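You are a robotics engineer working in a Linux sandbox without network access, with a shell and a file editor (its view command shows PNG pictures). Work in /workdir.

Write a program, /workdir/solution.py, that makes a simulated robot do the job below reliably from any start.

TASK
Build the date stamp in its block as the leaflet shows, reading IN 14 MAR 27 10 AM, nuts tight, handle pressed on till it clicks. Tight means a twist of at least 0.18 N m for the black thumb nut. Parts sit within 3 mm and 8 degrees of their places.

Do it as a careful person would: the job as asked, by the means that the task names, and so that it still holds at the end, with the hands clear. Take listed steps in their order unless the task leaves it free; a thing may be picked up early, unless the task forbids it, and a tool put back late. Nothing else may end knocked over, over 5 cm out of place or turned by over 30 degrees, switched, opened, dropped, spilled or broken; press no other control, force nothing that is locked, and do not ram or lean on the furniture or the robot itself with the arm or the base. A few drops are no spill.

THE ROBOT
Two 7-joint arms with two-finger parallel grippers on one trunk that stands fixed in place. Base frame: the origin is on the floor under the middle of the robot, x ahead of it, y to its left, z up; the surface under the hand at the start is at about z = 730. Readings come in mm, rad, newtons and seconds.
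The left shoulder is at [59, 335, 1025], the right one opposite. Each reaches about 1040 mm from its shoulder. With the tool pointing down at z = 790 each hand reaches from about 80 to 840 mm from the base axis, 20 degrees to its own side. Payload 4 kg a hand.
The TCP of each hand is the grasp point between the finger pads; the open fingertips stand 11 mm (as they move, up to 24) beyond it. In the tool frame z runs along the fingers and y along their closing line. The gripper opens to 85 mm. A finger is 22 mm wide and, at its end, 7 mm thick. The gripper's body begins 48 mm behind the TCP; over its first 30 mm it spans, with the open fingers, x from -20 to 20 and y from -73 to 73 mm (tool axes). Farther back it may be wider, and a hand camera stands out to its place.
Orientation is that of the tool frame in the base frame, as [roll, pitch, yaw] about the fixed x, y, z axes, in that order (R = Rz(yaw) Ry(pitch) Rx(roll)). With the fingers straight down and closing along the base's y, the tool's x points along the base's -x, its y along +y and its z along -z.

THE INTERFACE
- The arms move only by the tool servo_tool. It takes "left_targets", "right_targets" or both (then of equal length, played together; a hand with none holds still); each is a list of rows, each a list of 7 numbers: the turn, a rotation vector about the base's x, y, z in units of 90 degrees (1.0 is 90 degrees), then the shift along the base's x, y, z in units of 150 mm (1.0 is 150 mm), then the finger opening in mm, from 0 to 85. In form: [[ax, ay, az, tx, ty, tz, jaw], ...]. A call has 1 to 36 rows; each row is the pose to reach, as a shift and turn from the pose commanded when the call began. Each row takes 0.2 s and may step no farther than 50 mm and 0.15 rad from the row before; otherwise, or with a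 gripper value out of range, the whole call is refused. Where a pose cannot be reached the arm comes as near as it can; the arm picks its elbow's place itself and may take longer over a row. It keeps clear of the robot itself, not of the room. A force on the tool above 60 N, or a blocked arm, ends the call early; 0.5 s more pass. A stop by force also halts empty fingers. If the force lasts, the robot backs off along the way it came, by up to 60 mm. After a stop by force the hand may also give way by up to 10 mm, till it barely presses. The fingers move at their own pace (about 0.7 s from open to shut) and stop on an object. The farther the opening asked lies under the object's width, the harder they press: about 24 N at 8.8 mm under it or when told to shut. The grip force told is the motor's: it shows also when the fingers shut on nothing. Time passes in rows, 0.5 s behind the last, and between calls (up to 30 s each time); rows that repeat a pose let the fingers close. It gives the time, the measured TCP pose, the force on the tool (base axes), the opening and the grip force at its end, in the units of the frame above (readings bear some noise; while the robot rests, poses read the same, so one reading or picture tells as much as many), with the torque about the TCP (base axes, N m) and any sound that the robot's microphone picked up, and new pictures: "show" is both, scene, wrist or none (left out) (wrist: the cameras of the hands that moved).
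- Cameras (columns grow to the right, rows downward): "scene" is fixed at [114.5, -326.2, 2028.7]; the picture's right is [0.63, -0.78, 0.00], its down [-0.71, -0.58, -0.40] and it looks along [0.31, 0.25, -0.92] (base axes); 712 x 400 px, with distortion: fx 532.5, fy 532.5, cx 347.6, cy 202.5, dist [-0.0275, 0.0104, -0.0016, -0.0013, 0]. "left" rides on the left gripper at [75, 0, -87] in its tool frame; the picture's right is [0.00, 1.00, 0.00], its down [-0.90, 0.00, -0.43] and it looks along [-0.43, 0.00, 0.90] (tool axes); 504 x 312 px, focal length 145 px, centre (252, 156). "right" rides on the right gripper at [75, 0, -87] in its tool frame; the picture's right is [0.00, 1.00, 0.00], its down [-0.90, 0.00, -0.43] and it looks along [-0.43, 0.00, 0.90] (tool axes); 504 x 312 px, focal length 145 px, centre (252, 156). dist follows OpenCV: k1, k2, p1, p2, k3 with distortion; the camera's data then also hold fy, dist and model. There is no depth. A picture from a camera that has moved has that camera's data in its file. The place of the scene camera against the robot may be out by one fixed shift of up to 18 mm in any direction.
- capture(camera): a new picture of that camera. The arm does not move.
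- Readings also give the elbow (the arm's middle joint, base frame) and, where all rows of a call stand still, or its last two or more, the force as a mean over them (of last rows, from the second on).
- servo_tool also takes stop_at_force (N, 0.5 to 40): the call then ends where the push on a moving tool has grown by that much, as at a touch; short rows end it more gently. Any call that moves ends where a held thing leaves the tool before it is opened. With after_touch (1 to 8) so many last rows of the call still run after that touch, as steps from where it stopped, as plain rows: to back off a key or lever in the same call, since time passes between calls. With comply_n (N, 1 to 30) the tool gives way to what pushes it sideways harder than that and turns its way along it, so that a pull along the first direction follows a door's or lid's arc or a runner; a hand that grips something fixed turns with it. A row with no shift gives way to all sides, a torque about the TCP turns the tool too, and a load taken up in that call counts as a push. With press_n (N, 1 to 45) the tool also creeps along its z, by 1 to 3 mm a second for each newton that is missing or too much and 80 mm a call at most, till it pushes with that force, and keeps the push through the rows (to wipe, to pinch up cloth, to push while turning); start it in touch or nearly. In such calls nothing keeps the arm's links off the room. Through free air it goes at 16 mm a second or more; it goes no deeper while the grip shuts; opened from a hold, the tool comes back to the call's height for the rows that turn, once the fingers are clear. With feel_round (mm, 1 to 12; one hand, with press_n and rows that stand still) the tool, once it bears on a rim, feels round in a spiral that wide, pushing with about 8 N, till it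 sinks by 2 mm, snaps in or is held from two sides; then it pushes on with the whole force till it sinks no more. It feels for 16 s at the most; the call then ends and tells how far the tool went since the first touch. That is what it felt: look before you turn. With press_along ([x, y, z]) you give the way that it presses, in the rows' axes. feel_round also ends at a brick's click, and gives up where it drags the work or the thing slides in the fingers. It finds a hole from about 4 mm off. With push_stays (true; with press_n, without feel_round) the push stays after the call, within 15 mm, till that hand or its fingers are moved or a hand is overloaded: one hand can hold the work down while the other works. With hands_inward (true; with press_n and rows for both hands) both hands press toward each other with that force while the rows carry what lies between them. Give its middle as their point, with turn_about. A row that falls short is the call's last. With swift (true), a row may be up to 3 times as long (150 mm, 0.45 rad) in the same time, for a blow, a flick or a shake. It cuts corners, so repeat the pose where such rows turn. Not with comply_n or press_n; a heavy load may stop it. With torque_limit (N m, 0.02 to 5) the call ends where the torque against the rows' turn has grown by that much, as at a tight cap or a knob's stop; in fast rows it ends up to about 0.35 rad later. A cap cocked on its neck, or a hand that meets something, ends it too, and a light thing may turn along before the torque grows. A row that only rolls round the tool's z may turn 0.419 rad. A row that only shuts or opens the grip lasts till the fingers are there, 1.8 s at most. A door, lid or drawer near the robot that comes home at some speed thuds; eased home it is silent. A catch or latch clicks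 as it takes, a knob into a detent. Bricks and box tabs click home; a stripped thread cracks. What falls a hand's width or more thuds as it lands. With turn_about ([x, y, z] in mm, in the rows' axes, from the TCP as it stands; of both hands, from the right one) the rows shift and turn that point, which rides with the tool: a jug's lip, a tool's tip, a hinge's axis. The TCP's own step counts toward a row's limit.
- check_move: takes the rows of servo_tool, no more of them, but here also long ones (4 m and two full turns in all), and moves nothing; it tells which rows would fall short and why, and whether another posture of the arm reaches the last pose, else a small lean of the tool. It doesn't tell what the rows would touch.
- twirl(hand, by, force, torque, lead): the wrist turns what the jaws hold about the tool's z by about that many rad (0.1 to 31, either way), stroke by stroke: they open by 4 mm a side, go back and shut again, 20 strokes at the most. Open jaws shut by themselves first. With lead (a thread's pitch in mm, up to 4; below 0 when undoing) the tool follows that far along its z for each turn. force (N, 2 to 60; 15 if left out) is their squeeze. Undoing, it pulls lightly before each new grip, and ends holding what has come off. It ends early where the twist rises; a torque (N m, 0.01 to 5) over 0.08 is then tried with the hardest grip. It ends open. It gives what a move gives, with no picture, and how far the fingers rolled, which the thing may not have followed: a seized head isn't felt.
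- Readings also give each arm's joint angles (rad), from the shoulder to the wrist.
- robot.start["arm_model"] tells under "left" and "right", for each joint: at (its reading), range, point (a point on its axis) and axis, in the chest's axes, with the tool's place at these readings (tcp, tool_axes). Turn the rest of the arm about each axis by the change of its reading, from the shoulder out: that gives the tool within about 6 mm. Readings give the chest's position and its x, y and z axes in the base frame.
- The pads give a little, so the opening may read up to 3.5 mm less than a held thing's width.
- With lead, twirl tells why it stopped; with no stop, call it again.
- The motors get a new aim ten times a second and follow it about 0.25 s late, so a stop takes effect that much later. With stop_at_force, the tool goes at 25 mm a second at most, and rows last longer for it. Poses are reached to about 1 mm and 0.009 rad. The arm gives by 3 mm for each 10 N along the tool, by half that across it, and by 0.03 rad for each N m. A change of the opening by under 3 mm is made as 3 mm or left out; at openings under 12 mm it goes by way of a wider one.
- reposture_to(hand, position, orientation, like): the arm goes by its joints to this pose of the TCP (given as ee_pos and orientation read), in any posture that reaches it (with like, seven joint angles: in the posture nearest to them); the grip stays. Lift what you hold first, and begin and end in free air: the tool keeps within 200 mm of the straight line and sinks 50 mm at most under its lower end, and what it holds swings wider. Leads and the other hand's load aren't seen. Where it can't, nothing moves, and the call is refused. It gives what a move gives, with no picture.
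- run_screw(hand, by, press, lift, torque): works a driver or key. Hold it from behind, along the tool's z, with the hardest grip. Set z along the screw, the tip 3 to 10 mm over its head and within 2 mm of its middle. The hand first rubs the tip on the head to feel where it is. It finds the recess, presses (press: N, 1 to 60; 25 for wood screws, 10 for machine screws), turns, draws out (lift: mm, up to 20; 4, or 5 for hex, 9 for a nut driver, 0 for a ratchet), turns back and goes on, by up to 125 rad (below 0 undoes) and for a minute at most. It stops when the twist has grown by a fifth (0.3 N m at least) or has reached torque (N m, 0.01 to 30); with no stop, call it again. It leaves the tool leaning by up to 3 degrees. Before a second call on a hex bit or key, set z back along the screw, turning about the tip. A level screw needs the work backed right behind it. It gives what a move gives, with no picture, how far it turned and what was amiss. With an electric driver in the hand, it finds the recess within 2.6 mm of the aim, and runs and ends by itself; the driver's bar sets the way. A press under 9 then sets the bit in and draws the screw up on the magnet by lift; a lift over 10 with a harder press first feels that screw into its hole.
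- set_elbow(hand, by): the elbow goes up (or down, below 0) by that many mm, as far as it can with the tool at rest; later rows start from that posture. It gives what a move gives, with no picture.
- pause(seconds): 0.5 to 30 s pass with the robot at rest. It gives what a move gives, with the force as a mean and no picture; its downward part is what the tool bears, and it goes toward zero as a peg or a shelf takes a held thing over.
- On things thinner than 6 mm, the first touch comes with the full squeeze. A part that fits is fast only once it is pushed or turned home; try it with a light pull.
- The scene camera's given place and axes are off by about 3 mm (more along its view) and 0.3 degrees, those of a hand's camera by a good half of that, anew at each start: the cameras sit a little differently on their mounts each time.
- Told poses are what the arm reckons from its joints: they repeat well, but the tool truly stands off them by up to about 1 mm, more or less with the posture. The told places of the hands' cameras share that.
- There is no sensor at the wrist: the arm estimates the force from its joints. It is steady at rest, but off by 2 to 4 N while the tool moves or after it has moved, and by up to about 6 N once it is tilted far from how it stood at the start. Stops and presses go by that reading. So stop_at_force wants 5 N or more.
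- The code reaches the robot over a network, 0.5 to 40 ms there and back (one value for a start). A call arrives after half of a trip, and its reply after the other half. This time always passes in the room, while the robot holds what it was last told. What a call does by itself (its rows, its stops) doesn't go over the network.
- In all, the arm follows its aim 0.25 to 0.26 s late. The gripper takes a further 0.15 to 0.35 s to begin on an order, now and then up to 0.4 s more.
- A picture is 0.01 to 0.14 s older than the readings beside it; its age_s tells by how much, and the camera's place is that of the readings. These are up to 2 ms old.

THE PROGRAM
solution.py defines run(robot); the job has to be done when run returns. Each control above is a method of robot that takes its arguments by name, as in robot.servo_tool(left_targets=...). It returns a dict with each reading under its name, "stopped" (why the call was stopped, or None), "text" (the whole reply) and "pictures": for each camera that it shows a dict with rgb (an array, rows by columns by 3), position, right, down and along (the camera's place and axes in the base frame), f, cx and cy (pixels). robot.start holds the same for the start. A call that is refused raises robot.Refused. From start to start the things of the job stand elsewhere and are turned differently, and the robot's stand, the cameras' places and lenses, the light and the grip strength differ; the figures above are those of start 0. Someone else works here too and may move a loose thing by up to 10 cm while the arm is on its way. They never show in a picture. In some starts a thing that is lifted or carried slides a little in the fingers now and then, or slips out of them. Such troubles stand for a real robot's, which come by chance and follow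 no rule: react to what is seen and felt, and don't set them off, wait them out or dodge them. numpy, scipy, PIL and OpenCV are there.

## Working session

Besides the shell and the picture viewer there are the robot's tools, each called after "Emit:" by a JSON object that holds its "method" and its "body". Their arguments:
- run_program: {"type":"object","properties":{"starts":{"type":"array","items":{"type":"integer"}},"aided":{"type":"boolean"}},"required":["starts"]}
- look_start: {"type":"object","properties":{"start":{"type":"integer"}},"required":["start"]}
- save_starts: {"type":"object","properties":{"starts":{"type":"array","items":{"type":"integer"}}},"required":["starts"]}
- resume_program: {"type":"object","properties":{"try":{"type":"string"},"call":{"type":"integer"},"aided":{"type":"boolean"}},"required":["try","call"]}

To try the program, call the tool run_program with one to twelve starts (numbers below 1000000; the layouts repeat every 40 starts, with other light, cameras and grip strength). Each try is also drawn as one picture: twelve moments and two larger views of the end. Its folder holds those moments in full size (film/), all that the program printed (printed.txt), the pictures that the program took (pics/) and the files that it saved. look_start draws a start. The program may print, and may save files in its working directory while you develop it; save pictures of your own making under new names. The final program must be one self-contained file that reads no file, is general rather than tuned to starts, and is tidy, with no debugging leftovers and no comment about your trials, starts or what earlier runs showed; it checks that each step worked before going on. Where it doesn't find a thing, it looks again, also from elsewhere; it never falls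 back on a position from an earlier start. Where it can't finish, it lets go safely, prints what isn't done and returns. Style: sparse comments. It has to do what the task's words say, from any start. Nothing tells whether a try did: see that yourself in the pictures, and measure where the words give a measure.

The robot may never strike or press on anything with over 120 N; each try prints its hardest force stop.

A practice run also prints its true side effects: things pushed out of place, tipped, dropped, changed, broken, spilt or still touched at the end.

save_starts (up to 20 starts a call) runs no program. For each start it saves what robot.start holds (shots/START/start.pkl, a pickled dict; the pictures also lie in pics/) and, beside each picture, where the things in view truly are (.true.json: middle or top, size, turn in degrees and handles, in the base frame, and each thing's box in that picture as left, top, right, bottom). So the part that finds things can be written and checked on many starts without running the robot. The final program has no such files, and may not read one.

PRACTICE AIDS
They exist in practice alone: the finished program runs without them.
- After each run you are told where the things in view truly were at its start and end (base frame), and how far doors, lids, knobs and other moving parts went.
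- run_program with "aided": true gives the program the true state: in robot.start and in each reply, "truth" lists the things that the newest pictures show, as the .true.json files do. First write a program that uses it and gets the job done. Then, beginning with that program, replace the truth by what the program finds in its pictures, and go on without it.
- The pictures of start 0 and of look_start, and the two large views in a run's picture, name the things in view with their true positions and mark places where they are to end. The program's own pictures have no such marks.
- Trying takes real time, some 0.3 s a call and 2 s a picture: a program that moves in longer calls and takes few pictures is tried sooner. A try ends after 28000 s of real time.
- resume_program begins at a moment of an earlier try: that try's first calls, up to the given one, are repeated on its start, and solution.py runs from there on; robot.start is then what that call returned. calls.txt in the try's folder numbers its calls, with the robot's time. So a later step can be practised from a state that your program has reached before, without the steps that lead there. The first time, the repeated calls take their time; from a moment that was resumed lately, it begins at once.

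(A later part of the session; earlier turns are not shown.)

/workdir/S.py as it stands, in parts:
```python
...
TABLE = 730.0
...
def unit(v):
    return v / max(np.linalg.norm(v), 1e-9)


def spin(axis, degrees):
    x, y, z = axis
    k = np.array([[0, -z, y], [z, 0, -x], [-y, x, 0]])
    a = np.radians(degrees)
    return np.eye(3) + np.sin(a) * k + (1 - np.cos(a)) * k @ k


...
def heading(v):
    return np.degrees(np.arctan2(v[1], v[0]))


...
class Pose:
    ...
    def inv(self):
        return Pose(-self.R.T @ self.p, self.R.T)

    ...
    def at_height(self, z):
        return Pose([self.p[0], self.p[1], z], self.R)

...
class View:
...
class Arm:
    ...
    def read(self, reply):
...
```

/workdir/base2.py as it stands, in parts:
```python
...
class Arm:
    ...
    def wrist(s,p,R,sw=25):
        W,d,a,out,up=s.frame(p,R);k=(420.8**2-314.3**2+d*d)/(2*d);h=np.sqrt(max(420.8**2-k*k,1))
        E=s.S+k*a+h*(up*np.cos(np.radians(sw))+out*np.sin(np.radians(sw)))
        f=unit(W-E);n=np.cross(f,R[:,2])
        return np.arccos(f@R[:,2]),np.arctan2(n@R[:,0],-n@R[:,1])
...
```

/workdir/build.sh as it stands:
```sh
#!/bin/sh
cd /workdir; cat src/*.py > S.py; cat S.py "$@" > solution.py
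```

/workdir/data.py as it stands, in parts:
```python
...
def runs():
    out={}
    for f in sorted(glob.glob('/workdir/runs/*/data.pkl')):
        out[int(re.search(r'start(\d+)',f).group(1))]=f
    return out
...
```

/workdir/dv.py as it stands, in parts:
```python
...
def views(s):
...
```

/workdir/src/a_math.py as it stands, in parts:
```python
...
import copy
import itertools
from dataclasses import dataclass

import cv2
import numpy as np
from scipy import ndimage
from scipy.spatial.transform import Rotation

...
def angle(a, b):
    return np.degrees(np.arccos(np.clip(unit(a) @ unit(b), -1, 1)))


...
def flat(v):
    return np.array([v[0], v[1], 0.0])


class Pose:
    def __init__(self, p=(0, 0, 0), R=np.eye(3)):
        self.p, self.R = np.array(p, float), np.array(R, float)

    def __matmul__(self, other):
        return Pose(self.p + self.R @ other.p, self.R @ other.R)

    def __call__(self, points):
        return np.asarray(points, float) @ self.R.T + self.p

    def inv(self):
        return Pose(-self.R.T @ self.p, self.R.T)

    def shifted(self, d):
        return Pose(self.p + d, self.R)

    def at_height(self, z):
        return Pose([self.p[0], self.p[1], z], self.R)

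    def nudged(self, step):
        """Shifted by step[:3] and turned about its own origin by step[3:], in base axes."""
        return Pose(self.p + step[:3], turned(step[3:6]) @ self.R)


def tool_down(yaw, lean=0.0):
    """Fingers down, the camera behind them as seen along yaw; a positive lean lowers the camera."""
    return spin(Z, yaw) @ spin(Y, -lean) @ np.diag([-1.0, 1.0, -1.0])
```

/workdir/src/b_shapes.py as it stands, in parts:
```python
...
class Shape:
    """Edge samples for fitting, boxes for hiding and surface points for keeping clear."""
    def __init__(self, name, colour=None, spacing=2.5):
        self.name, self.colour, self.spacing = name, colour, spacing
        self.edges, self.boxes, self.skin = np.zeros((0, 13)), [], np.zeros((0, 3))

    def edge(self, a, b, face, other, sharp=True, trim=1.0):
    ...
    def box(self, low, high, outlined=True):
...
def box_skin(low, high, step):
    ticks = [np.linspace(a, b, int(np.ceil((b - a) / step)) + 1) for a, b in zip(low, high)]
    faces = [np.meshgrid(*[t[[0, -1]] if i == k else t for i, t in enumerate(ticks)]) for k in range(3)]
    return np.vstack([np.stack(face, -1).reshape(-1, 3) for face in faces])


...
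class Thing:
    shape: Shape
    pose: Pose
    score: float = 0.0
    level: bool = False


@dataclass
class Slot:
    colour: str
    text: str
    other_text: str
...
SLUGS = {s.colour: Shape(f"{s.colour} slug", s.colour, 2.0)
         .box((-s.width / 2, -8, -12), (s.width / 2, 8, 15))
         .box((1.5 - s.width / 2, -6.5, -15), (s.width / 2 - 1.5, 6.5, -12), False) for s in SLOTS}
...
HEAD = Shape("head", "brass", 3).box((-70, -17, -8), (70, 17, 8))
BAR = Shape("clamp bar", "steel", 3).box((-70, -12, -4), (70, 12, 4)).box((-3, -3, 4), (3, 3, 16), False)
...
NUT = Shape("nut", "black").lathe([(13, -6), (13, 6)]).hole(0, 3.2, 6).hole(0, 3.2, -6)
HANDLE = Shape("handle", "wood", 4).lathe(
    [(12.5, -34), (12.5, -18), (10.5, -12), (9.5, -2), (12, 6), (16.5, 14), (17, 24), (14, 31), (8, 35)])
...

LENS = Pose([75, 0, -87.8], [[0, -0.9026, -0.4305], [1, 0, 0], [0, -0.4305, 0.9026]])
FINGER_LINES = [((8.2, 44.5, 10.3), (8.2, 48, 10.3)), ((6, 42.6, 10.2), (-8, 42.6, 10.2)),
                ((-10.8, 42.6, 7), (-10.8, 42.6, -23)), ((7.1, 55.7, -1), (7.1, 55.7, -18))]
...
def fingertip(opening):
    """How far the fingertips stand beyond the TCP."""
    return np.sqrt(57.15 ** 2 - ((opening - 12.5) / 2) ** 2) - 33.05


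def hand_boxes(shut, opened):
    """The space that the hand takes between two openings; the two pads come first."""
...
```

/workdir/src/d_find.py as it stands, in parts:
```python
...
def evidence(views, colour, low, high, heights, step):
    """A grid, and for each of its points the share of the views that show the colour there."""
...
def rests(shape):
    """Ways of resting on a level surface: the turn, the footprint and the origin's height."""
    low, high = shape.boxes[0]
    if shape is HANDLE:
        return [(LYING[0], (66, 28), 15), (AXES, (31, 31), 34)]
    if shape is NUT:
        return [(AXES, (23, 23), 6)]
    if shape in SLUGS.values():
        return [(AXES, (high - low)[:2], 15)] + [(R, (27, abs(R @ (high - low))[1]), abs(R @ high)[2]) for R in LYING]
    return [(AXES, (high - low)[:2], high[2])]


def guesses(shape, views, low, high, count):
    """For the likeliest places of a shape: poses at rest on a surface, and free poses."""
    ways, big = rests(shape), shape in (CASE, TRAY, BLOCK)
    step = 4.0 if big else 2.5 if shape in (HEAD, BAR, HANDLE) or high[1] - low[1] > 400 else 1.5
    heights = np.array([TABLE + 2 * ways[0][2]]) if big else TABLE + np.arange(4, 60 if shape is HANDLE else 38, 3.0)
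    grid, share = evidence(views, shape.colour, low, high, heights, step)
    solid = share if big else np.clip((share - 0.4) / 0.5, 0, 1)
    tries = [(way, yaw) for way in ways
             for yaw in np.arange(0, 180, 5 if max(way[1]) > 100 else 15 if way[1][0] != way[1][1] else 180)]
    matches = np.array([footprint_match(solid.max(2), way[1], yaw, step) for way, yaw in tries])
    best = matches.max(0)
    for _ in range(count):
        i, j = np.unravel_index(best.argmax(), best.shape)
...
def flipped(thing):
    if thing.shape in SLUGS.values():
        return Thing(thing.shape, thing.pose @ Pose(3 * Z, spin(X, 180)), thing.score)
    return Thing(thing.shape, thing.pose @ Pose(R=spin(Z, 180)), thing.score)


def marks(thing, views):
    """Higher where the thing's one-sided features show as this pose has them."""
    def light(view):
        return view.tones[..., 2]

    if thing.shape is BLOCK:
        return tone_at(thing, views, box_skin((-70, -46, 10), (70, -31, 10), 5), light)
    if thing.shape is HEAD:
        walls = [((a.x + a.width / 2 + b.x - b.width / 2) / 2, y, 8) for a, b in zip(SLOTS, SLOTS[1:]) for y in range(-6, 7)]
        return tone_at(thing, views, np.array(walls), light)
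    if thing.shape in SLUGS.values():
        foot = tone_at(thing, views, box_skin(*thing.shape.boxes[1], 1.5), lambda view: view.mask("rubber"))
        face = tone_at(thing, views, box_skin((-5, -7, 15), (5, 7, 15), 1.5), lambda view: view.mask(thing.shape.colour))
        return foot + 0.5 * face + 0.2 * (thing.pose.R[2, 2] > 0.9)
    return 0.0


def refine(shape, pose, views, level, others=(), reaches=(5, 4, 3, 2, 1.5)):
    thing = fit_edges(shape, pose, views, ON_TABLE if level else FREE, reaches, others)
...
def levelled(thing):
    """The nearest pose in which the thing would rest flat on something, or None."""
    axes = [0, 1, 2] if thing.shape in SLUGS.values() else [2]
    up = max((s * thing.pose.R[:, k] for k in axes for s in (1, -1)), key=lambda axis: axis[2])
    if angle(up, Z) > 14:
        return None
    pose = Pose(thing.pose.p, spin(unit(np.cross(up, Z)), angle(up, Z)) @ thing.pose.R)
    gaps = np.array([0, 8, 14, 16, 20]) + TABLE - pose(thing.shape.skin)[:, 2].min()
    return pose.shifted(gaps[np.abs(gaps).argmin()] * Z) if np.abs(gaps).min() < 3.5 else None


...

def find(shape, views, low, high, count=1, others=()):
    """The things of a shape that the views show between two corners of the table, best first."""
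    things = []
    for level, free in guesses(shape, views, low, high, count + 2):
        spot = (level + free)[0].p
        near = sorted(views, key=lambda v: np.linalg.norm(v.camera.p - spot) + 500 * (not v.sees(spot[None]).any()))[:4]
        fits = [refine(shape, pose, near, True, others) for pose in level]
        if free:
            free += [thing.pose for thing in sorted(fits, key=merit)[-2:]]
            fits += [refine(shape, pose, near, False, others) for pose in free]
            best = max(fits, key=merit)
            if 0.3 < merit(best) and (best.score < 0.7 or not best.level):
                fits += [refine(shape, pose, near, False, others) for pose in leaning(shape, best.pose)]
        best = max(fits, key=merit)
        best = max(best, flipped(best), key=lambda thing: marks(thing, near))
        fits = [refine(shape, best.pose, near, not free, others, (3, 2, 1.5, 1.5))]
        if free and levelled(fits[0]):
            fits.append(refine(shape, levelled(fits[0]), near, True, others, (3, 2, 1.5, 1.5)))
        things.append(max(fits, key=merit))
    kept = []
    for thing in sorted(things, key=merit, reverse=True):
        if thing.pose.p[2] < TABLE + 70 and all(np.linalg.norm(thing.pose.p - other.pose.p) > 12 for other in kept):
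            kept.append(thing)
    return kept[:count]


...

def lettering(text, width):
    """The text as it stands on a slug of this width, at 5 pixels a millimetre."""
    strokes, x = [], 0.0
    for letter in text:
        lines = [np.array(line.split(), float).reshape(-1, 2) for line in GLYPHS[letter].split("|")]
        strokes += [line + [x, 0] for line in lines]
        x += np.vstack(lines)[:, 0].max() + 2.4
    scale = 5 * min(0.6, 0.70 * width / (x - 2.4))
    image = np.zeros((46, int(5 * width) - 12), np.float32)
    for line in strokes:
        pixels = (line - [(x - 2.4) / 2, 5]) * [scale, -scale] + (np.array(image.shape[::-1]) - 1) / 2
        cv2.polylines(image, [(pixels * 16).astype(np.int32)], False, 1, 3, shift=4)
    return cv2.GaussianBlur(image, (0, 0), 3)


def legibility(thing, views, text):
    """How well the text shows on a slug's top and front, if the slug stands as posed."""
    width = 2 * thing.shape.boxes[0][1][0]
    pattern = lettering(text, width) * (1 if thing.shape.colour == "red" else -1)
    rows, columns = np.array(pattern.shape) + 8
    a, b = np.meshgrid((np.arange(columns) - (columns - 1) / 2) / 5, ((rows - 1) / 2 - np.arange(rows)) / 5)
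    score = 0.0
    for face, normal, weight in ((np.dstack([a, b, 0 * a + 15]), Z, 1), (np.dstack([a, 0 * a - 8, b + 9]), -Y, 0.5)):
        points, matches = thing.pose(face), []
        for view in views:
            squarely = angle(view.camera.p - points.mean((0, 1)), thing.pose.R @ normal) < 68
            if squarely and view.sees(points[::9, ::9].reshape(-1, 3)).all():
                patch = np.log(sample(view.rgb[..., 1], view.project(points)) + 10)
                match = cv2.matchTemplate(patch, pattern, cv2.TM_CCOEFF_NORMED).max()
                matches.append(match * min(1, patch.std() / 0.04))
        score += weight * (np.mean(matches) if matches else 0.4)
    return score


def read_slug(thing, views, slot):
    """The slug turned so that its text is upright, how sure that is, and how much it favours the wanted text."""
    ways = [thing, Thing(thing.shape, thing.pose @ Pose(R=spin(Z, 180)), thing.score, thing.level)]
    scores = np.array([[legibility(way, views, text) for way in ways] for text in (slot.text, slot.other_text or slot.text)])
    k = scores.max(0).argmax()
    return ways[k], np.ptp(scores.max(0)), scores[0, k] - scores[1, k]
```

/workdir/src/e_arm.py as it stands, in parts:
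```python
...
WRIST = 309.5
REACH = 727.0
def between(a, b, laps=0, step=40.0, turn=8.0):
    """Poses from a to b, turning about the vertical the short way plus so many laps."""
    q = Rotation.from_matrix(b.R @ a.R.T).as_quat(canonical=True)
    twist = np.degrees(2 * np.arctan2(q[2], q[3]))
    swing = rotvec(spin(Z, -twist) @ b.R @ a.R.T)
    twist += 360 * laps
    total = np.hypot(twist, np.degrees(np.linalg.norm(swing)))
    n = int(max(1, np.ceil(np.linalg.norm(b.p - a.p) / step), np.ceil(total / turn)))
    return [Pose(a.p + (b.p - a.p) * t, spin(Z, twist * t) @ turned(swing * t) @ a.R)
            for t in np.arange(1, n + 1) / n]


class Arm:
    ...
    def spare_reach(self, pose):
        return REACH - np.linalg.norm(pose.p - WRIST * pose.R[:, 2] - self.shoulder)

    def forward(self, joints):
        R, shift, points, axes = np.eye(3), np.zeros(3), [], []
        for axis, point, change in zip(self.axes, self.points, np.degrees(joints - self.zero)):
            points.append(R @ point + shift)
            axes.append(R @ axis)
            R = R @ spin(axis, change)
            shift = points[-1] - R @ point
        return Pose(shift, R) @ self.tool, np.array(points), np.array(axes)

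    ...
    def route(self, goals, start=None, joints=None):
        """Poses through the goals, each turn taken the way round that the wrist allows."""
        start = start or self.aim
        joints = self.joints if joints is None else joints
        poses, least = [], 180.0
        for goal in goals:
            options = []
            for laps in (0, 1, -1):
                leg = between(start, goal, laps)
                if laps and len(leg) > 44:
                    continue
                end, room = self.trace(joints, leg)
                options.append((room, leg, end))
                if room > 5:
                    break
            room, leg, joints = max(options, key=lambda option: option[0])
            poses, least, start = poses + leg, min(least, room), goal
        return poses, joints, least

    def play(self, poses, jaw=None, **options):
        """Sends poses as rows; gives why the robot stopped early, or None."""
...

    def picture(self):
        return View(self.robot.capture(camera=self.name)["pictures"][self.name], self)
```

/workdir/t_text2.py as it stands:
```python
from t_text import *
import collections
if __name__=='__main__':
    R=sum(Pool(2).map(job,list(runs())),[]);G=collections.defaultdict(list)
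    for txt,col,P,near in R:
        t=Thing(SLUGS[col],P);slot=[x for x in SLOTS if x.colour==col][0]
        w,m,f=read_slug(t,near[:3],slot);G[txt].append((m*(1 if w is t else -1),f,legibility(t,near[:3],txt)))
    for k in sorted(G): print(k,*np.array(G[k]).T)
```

View /workdir/v/a.png

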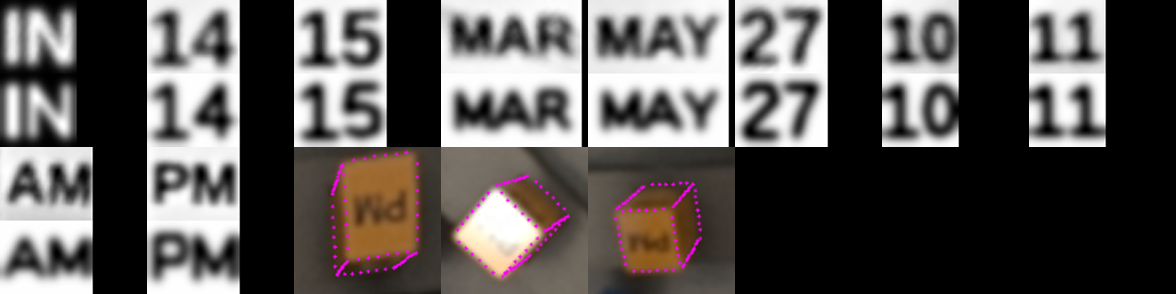

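```bash
cd /workdir; cat base2.py | head -60 | cut -c1-220; grep -n "feel_round" runs/0*/solution.py | tail -2 | cut -c1-250; tail -12 runs/011_start0/printed.txt | cut -c1-420
```

```text
import numpy as np, cv2, pickle
from scipy.spatial.transform import Rotation as Rot
np.set_printoptions(precision=1,suppress=True,linewidth=160)
DOWN=np.diag([-1.,1.,-1.])
CAM=np.array([75.,0,-87]);Z=np.array([0,0,1.])
def rz(d): return Rot.from_euler('z',d,degrees=True).as_matrix()
def ry(d): return Rot.from_euler('y',d,degrees=True).as_matrix()
def rx(d): return Rot.from_euler('x',d,degrees=True).as_matrix()
def tip(w): return 24.1-57.15+np.sqrt(57.15**2-((w-12.5)/2)**2)
def tool(yaw,lean=0): return rz(yaw)@ry(-lean)@DOWN
def unit(v): return v/np.linalg.norm(v)
PICS={}
class Arm:
    def __init__(s,robot,hand):
        s.r=robot;s.h=hand;s.take(robot.start);s.jaw=min(85,robot.start[hand+'_grip_width'])
        s.side=1 if hand=='left' else -1;s.S=np.array([59,335*s.side,1025.])
        if robot.start[hand+'_finger_force']>5: s.jaw=0
    def take(s,o):
        s.o=o;s.p=np.array(o[s.h+'_ee_pos'],float);s.R=Rot.from_euler('xyz',o[s.h+'_orientation']).as_matrix()
        s.F=np.array(o[s.h+'_contact_force']);s.w=o[s.h+'_grip_width'];s.q=np.array(o[s.h+'_joint angles'])
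    def frame(s,p,R):
        W=p-309.5*R[:,2];d=np.linalg.norm(W-s.S);a=(W-s.S)/d
        out=unit(np.cross(Z,a))*s.side;up=np.cross(a,out)*s.side
        return W,d,a,out,up
    def swivel(s):
        W,d,a,out,up=s.frame(s.p,s.R);e=np.array(s.o[s.h+'_elbow'])-s.S
        return np.degrees(np.arctan2(e@out,e@up))
    def wrist(s,p,R,sw=25):
        W,d,a,out,up=s.frame(p,R);k=(420.8**2-314.3**2+d*d)/(2*d);h=np.sqrt(max(420.8**2-k*k,1))
        E=s.S+k*a+h*(up*np.cos(np.radians(sw))+out*np.sin(np.radians(sw)))
        f=unit(W-E);n=np.cross(f,R[:,2])
        return np.arccos(f@R[:,2]),np.arctan2(n@R[:,0],-n@R[:,1])
    def say(s,t):
        o=s.o;x=[l for l in o['text'].split('\n') if not l.startswith(('left','right','chest','clock'))]
        print(t,'t',o['clock'],s.p,'F',s.F,'M',np.array(o[s.h+'_moment'])*100,'w',s.w,o[s.h+'_finger_force'],[a[:230].split('; the commanded')[0] for a in x])
    def post(s,t): print(t,s.p,np.degrees(s.q).round().astype(int),'sw %d'%s.swivel(),'pred',np.degrees(s.wrist(s.p,s.R,s.swivel())).round(),'elb',s.o[s.h+'_elbow'][2])
    def move(s,p=None,R=None,jaw=None,step=40,rstep=0.14,hold=0,way=0,**kw):
        p=s.p if p is None else np.array(p,float);R=s.R if R is None else R
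        if jaw is not None: s.jaw=jaw
        q=Rot.from_matrix(R@s.R.T).as_quat();q*=np.sign(q[3]) or 1
        tw=np.degrees(2*np.arctan2(q[2],q[3]));sw=Rot.from_matrix(rz(-tw)@R@s.R.T).as_rotvec();tw+=360*way
        n=max(1,int(np.ceil(max(np.linalg.norm(p-s.p)/step,np.hypot(np.radians(tw),np.linalg.norm(sw))/rstep))))
        path=[(s.p+(p-s.p)*k/n,rz(tw*k/n)@Rot.from_rotvec(sw*k/n).as_matrix()@s.R) for k in range(1,n+1)]
        path+=[path[-1]]*hold;p0,R0=s.p,s.R
        for i in range(0,len(path),20):
            rows=[[*(Rot.from_matrix(Rk@R0.T).as_rotvec()/(np.pi/2)),*((pk-p0)/150),s.jaw] for pk,Rk in path[i:i+20]]
            o=s.r.servo_tool(**{s.h+'_targets':[[float(x) for x in r] for r in rows]},**kw);s.take(o);p0,R0=path[i:i+20][-1]
            if o['stopped']: break
        return o
    def still(s,n=1,jaw=None,**kw):
        if jaw is not None: s.jaw=jaw
        o=s.r.servo_tool(**{s.h+'_targets':[[0,0,0,0,0,0,s.jaw]]*n},**kw);s.take(o);return o
    def over(s,p,R,z=850,jaw=None,way=0):
        if s.p[2]<z: s.move([s.p[0],s.p[1],z])
        s.move([p[0],p[1],max(z,p[2])],R,jaw,way=way);s.move(p,R)
    def shot(s,name,cam=None):
        cam=cam or s.h;o=s.r.capture(camera=cam);PICS[name]=dict(o['pictures'][cam],p=s.p,R=s.R,w=s.w);pickle.dump(PICS,open('pics.pkl','wb'))
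SLOT=dict(red=-44.9,white=-28.7,yellow=-8.6,blue=11.6,green=27.7,orange=43.9)
runs/009_start0/solution.py:81:    if A.p[2]>805: A.still(press_n=5,feel_round=3);A.say('feel')
runs/009_start0/solution.py:86:    A.still(press_n=5,feel_round=3);A.say('feel');A.shot('nut3')
twirl t 449.9 [ 593.3 -112.   806.9] F [1.7 1.  0.4] M [-25.  32.   4.] w 39.6 0.0 ['fingers rolled: 12.008', 'strokes: 5']
 [ 593.3 -112.   806.9] [ 29  50  13  75 -11  56 -83] sw -8 pred [ 57. -84.] elb 1293.1
handle t 461.9 [ 501.3 -388.   763.9] F [ 1.2 -0.3 -1. ] M [-3. 18. 16.] w 24.1 23.4 []
 [ 501.3 -388.   763.9] [-6 52 -4 85 10 63 11] sw 4 pred [63.  9.] elb 1283.1
stand t 469.8 [ 420.6 -220.2  755.7] F [1.2 1.  3. ] M [-41.   5.  27.] w 24.1 23.9 []
 [ 420.6 -220.2  755.7] [-60  82 -58 115  19  30  97] sw 61 pred [30. 94.] elb 1091.1
regrip t 477.0 [ 419.5 -200.2  800.9] F [0.1 0.6 0.6] M [-8.  0. 12.] w 33.5 23.8 []
down t 483.8 [584.1 -50.  855.4] F [-0.8 -0.6  2.5] M [20. -1. 23.] w 33.5 23.9 ['stopped in row 13 (right hand): the force on the tool changed by as much as was asked']
press10 t 485.5 [584.4 -49.9 854.2] F [-1.7 -1.   9.1] M [11.  4. 16.] w 33.5 23.7 []
press20 t 487.2 [585.4 -51.1 851.8] F [-2.4 -3.8 18.5] M [-12.  12.  13.] w 33.5 23.8 ['heard: snap']
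press30 t 488.9 [585.6 -49.4 840.7] F [-2.  -3.7 22.2] M [-8. 19. 18.] w 33.1 23.5 []
press45 t 490.6 [585.1 -48.4 818.8] F [-8.4 -5.1 40.1] M [-25.  53.  12.] w 34.8 20.0 []
```

```bash
cd /workdir; python - <<'E'
s=open('src/d_find.py').read()
s=s.replace('def lettering(text, width):','def lettering(text, width, fill):').replace("0.70 * width","fill * width")
s=s.replace('''    pattern = lettering(text, width) * (1 if thing.shape.colour == "red" else -1)
    rows, columns = np.array(pattern.shape) + 8''','''    patterns = [lettering(text, width, fill) * (1 if thing.shape.colour == "red" else -1) for fill in (0.66, 0.71)]
    rows, columns = np.array(patterns[0].shape) + 8''')
s=s.replace('''                match = cv2.matchTemplate(patch, pattern, cv2.TM_CCOEFF_NORMED).max()
                matches.append(match * min(1, patch.std() / 0.04))
        score += weight * (np.mean(matches) if matches else 0.4)''','''                match = max(cv2.matchTemplate(patch, pattern, cv2.TM_CCOEFF_NORMED).max() for pattern in patterns)
                matches.append(match * min(1, patch.std() / 0.04))
        score += weight * (np.mean(sorted(matches)[-2:]) if matches else 0.4)''')
s+='''

def find_leaflet(views):
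    """The leaflet as a slab that leans back from its lower edge."""
    grid, share = evidence(views, "white", (680, -750), (1000, 600), [TABLE + 2], 4.0)
    paper = cv2.morphologyEx((share[..., 0] > 0.55).astype(np.uint8), cv2.MORPH_OPEN, np.ones((3, 9)))
    columns = np.flatnonzero(paper.sum(0) > 7)
    if len(columns) < 30:
        return []
    front = grid[paper[:, columns].argmax(0), columns, 0].astype(float)
    lines = [(a, unit(b - a)) for a, b in zip(front, front[25:])]
    near = max((np.abs(np.cross(front - a, along)[:, 2]) < 5 for a, along in lines), key=np.sum)
    slope = np.polyfit(front[near, 1], front[near, 0], 1)[0]
    middle = (front[near][0] + front[near][-1]) / 2
    pose = Pose(middle, spin(Z, heading([-slope, -1])) @ spin(X, -32)).at_height(TABLE)
    return [Thing(LEAFLET, pose, 1.0)]


def overlaps(thing, other):
    low, high = other.shape.boxes[0]
    local = (other.pose.inv() @ thing.pose)(thing.shape.skin)
    return ((local > low + 1) & (local < high - 1)).all(1).mean() > 0.08
'''
open('src/d_find.py','w').write(s)
s=open('src/b_shapes.py').read()
s=s.replace('''
LENS = Pose''','''LEAFLET = Shape("leaflet").box((-240, 0, 0), (240, 4, 310), False)
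LEAFLET.boxes[0][1][1] = 120

LENS = Pose''')
open('src/b_shapes.py','w').write(s)
E
./build.sh; python t_text2.py | grep -E "PM|MAR|AM|10"; cat > t_leaf.py <<'E'
from dv import *
for s in runs():
    D,V,L=views(s);t=[t for t in D['truth'] if 'leaflet' in t['name']];f=find_leaflet(V[:8])
    print(s,[(f.pose.p,round(heading(f.pose.R[:,0]))) for f in f],[(Pose(t['centre'],spin(Z,t['yaw']))([0,-96.5,0]),t['yaw']) for t in t[:1]])
E
python t_leaf.py
```

```text
10 [0.32 0.21] [0.19 0.23] [1.25 1.14]
AM [0.2  0.39] [0.13 0.11] [1.13 1.07]
MAR [0.18 0.11 0.08] [ 0.06  0.07 -0.02] [1.13 1.15 0.6 ]
PM [0.13 0.32 0.07 0.13 0.12 0.13 0.08] [-0.08 -0.12 -0.08 -0.13 -0.1  -0.12 -0.08] [1.1  1.34 1.13 1.05 1.09 1.05 1.13]
1 [(array([ 732., -102.,  730.]), -94)] [(array([ 830.27, -126.59,  863.  ]), -101.0)]
14 [(array([828., -12., 730.]), -88)] [(array([817.63,  11.95, 863.  ]), -87.0)]
2 [(array([774., -28., 730.]), -91)] [(array([770.51, -17.32, 863.  ]), -91.0)]
22 [(array([ 730., -170.,  730.]), -91)] [(array([ 724.51, -170.32,  863.  ]), -91.0)]
3 [(array([ 840., -184.,  730.]), -85)] [(array([ 833.03, -185.09,  863.  ]), -84.0)]
5 [(array([816., -64., 730.]), -77)] [(array([812.97, -92.71, 863.  ]), -77.0)]
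7 [(array([790.,  58., 730.]), -90)] [(array([782.5,  57. , 863. ]), -90.0)]
```

```bash
cd /workdir; python - <<'E'
s=open('src/d_find.py').read()
s=s.replace('''    paper = cv2.morphologyEx((share[..., 0] > 0.55).astype(np.uint8), cv2.MORPH_OPEN, np.ones((3, 9)))
''','''    paper = cv2.morphologyEx((share[..., 0] > 0.55).astype(np.uint8), cv2.MORPH_CLOSE, np.ones((5, 5)))
    paper = cv2.morphologyEx(paper, cv2.MORPH_OPEN, np.ones((9, 5)))
''')
s=s.replace("def guesses(shape, views, low, high, count):","def guesses(shape, views, low, high, count, tall):").replace("60 if shape is HANDLE else 38","72 if tall else 60 if shape is HANDLE else 38")
s=s.replace("def find(shape, views, low, high, count=1, others=()):","def find(shape, views, low, high, count=1, others=(), tall=False):").replace("guesses(shape, views, low, high, count + 2)","guesses(shape, views, low, high, count + 1 + (shape.colour in (\"white\", \"steel\")), tall)")
s=s.replace("if thing.pose.p[2] < TABLE + 70 and all(","if thing.pose.p[2] < TABLE + 100 and all(").replace("    return kept[:count]\n","    return kept\n")
s=s.replace('''    if thing.shape in SLUGS.values():
        return Thing(thing.shape, thing.pose @ Pose(3 * Z, spin(X, 180)), thing.score)
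    return Thing(thing.shape, thing.pose @ Pose(R=spin(Z, 180)), thing.score)''','''    turn = Pose(3 * Z, spin(X, 180)) if thing.shape.slug else Pose(R=spin(X if thing.shape is NUT else Z, 180))
    return replace(thing, pose=thing.pose @ turn)''')
s=s.replace("shape in SLUGS.values()","shape.slug")
s=s.replace("Thing(thing.shape, thing.pose @ Pose(R=spin(Z, 180)), thing.score, thing.level)]","replace(thing, pose=thing.pose @ Pose(R=spin(Z, 180)))]")
s=s.replace("    return 0.0\n\n\ndef refine","    return thing.pose.R[2, 2] if thing.shape is NUT else 0.0\n\n\ndef refine")
open('src/d_find.py','w').write(s)
s=open('src/b_shapes.py').read()
s=s.replace("self.name, self.colour, self.spacing = name, colour, spacing\n","self.name, self.colour, self.spacing, self.slug = name, colour, spacing, name.endswith(\"slug\")\n")
s=s.replace("    level: bool = False\n","""    level: bool = False
    favour: float = 0.0

    @property
    def upright(self):
        return self.level and self.pose.R[2, 2] > 0.99
""")
s+='''

@functools.cache
def hand_skin(shut, opened):
    """Surface points of the pads, and of the rest of the hand with camera and wrist."""
    boxes = hand_boxes(shut, opened)
    bulk = [((-38, -40, -160), (38, 40, -78)), ((30, -23, -125), (96, 23, -78)), ((-48, -48, -300), (48, 48, -160))]
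    return (np.vstack([box_skin(*box, 4.0) for box in boxes[:4]]),
            np.vstack([box_skin(*box, 9.0) for box in boxes[4:] + bulk]))
'''
open('src/b_shapes.py','w').write(s)
s=open('src/a_math.py').read()
s=s.replace("import itertools\nfrom dataclasses import dataclass\n","import functools\nimport itertools\nfrom dataclasses import dataclass, replace\n").replace("from scipy import ndimage\n","")
s=s.replace('''class Pose:''','''def aligning(a, b):
    """The smallest turn that brings direction a onto b."""
    axis = np.cross(a, b)
    return spin(unit(axis) if np.linalg.norm(axis) > 1e-6 else X, angle(a, b))


class Pose:''')
open('src/a_math.py','w').write(s)
s=open('src/d_find.py').read()
s=s.replace("spin(unit(np.cross(up, Z)), angle(up, Z)) @ thing.pose.R","aligning(up, Z) @ thing.pose.R")
open('src/d_find.py','w').write(s)

s=open('src/e_arm.py').read()
s=s.replace('''    def forward(self''','''    def within_reach(self, pose):
        out = pose.p - WRIST * pose.R[:, 2] - self.shoulder
        excess = np.hypot(*out[:2]) - np.sqrt(REACH ** 2 - out[2] ** 2)
        return pose.shifted(-max(0, excess) * unit(flat(out)))

    def forward(self''')
s=s.replace("leg = between(start, goal, laps)\n","leg = [self.within_reach(pose) for pose in between(start, goal, laps)]\n")
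s=s.replace('''    n = int(max(1, np.ceil(np.linalg.norm(b.p - a.p) / step), np.ceil(total / turn)))
''','''    if np.linalg.norm(b.p - a.p) + 500 * np.linalg.norm(a.R[:2, 2]) + 500 * np.linalg.norm(swing) < 0.01:
        turn = 18.0
    n = int(max(1, np.ceil(np.linalg.norm(b.p - a.p) / step), np.ceil(total / turn)))
''')
s=s.replace("if laps and len(leg) > 44:","if laps and len(leg) > 44:")
s=s.replace('''    def picture(self):
        return View(self.robot.capture(camera=self.name)["pictures"][self.name], self)
''','''    def picture(self):
        self.play([self.aim], show="wrist")
        view = View(self.reply["pictures"][self.name], self.pose, self.lens, self.width, self.table_tint)
        self.table_tint = view.table_tint if self.table_tint is None else self.table_tint
        return view
''')
open('src/e_arm.py','w').write(s)
E
cat > src/f_plan.py <<'E'


# ---------------------------------------------------------------- grasps and places

class Relief:
    """The heights of the things on the table, seen from above, in cells of 2 mm."""

    def __init__(self, things):
        self.grown = {0: np.full((500, 800), TABLE, np.float32)}
        for thing in things:
            points = thing.pose(thing.shape.skin)
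            np.maximum.at(self.grown[0], self.cells(points), points[:, 2])

    @staticmethod
    def cells(points):
        return tuple(np.clip(((points[:, :2] - [150, -800]) / 2).round().astype(int), 0, [499, 799]).T)

    def room(self, points, margin=2):
        """How far the points could sink, staying margin mm to the side of everything."""
        if margin not in self.grown:
            disc = cv2.getStructuringElement(cv2.MORPH_ELLIPSE, (margin + 1, margin + 1))
            self.grown[margin] = cv2.dilate(self.grown[0], disc)
        return (points[:, 2] - self.grown[margin][self.cells(points)]).min()


@dataclass
class Grasp:
    tool: Pose
    width: float
    opening: float
    cost: float


def closings(thing):
    """Lines along which the fingers may close on a round thing."""
    axis = thing.pose.R[:, 2]
    if abs(axis[2]) > 0.97:
        return [unit(np.cross(axis, spin(Z, a) @ X)) for a in range(0, 180, 30)]
    return [spin(axis, a) @ unit(np.cross(axis, Z)) for a in (0, 25, -25)]


def holds(thing):
    """Where a loose thing may be taken: point, closing line and a cost."""
    shape, pose = thing.shape, thing.pose
    x, y, z = pose.R.T
    if shape is NUT:
        return [(pose.p, line, 0) for line in closings(thing)]
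    if shape is HANDLE:
        points = [(18, 0)] if z[2] > 0.9 else [(-20, 0), (18, 4)]
        return [(pose([0, 0, height]), line, cost) for height, cost in points for line in closings(thing)]
    if shape.slug:
        height = 10 if z[2] > 0.9 else -5 if z[2] < -0.9 else 5
        return [(pose([0, 0, height]), x, 0), (pose([0, 0, height]), y, 0), (pose([0, 0, 1]), z, 6)] + (
            [(pose([0, 0, -2]), line, 8) for line in (x, y)] if abs(z[2]) < 0.9 else [])
    return [(pose([along, 0, 2 if shape is HEAD else 1]), y, abs(along) / 3) for along in (0, 12, -12, 24, -24)]


def ups(shape, held):
    """Directions in a held thing that may point up when it is put down, the wanted one first."""
    if shape.slug:
        return [Z, X, -X, Y, -Y]
    return [Z, unit(flat(-held.R[2]))] if shape is HANDLE else [Z]


def can_level(up):
    """Whether the hand stays off the table with this direction of the tool pointing up."""
    return abs(up[1]) < 0.3 and angle(up, -Z) < (66 if up[0] > 0 else 39)


def grip_on(thing, tool, opening, around, whole):
    """Raises a tool pose until the hand is clear, and measures what the pads would then hold."""
    local = (tool.inv() @ thing.pose)(thing.shape.skin)
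    across = local[(np.abs(local[:, 0]) < 11) & (local[:, 2] < 24), 1]
    if not len(across):
        return None
    width = np.ptp(across)
    shut = int(min(width, 60))
    tool = tool @ Pose([0, across.min() + width / 2, 24 - fingertip(shut)])
    pads, rest = hand_skin(shut, shut + opening)
    room = min(around.room(tool(pads), 4 if opening > 8 else 2) - 1.3, whole.room(tool(rest), 6) - 4)
    tool = tool.shifted(-min(room, 0) * Z)
    local = (tool.inv() @ thing.pose)(thing.shape.skin)
    across = local[(np.abs(local[:, 0]) < 11) & (local[:, 2] < fingertip(shut) - 0.5), 1]
    if room < -9 or len(across) < 8:
        return None
    patch = 4 * min((across < across.min() + 2).sum(), (across > across.max() - 2).sum())
    if patch < 24 or np.ptp(across) < width - 2.5:
        return None
    return Grasp(tool, np.ptp(across), shut + opening, (100 - min(patch, 100)) / 10 - min(room, 0) / 2)


def loose_grasps(arm, thing, things):
    """Grasps for moving a thing to a free place, the best first."""
    around, whole, grasps = Relief([t for t in things if t is not thing]), Relief(things), []
    for (point, line, cost), sign in itertools.product(holds(thing), (1, -1)):
        y = sign * line
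        for lean, roll in itertools.product((0, 12, -12, 26, -26, 37, -37), (0, 9, -9, 17, -17)):
            if abs(y[2]) > 0.55:
                break
            z = spin(y, lean) @ unit(y[2] * y - Z)
            R = np.column_stack([np.cross(y, z), y, z])
            straight = Pose(point - 19 * z + 30 * Z, R)
            R = R @ spin(X, roll)
            tool = Pose(point - 19 * R[:, 2], R)
            needless = roll and arm.spare_reach(straight) > 0 and abs(y[2]) < 0.2
            if needless or arm.spare_reach(tool.shifted(30 * Z)) < 0:
                continue
            held = tool.inv() @ thing.pose
            levels = [can_level(held.R @ up) for up in ups(thing.shape, held)]
            for opening in (14, 7):
                grasp = grip_on(thing, tool, opening, around, whole)
                if grasp:
                    grasp.cost += (cost + angle(R[:, 2], -Z) / 12 + abs(roll) / 2 + 3 * (opening < 8)
                                   + (0 if levels[0] else 9 if any(levels) else 40))
                    grasps.append(grasp)
    return sorted(grasps, key=lambda grasp: grasp.cost)


def fitting_grasps(thing, things):
    """Upright grasps from which a thing that stands level can go into the stamp, the best first."""
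    shape = thing.shape
    around, whole = Relief([t for t in things if t is not thing]), Relief(things)
    tip = 6 if shape.slug else {HEAD: -1.5, BAR: -3, NUT: -4, HANDLE: 11}[shape]
    aside = max(0, 9 - shape.boxes[0][1][0]) if shape.slug else 0
    grasps = []
    for yaw in range(0, 360, 30) if shape in (NUT, HANDLE) else (180, 0):
        for opening in (14, 7):
            tool = thing.pose @ Pose([aside, 0, tip + 24], tool_down(yaw))
            grasp = grip_on(thing, tool, opening, around, whole)
            if grasp and grasp.tool.p[2] < tool.p[2] + 1:
                grasps.append(replace(grasp, cost=3 * (opening < 8) + (shape.slug and yaw == 0)))
    return sorted(grasps, key=lambda grasp: grasp.cost)


def free_places(arm, shape, held, things, near):
    """Poses on bare table for a held thing, as upright as the grasp allows, the best first."""
    relief, places = Relief(things), []
    spots = [np.array([x, y, TABLE + 1]) for x in (390, 430, 470) for y in range(-320, 201, 40)]
    rooms = [max([r for r in range(30, 131, 20) if relief.room(spot + r * DISC, 10) > 0], default=0) for spot in spots]
    costs = [np.linalg.norm(spot - near) / 40 + (130 - room) / 4 for spot, room in zip(spots, rooms)]
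    hand = np.vstack(hand_skin(20, 50))
    for rank, up in enumerate(ups(shape, held)):
        for k, yaw in itertools.product(np.argsort(costs)[:3], range(0, 360, 15)):
            pose = Pose(spots[k], spin(Z, yaw) @ aligning(up, Z))
            pose = pose.shifted((TABLE - pose(shape.skin)[:, 2].min()) * Z)
            tool = pose @ held.inv()
            tilt = angle(tool.R[:, 2], -Z)
            if tilt > 70 or relief.room(tool(hand)) < -1 or relief.room(pose(shape.skin), 8) < -1:
                continue
            cost = costs[k] + tilt / 10 + 100 * (rank > 0)
            if tilt > 20:
                cost += angle(flat(tool.R[:, 2]), -arm.side * Y) / 6
            elif rank:
                cost += angle(pose.R[:, 2], arm.side * Y) / 6
            else:
                cost += min(angle(pose.R[:, 0], s * (spin(Z, -60) @ X)) for s in (1, -1)) / 12
            places.append((cost, pose))
    return [pose for _, pose in sorted(places, key=lambda place: place[0])]


DISC = np.array([r * spin(Z, a) @ X for r in np.arange(0, 1.01, 0.125) for a in range(0, 360, 10)])
E
./build.sh; python t_leaf.py | head -2
```

```text
1 [(array([ 824., -178.,  730.]), -101)] [(array([ 830.27, -126.59,  863.  ]), -101.0)]
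14 [(array([826.,  10., 730.]), -88)] [(array([817.63,  11.95, 863.  ]), -87.0)]
```

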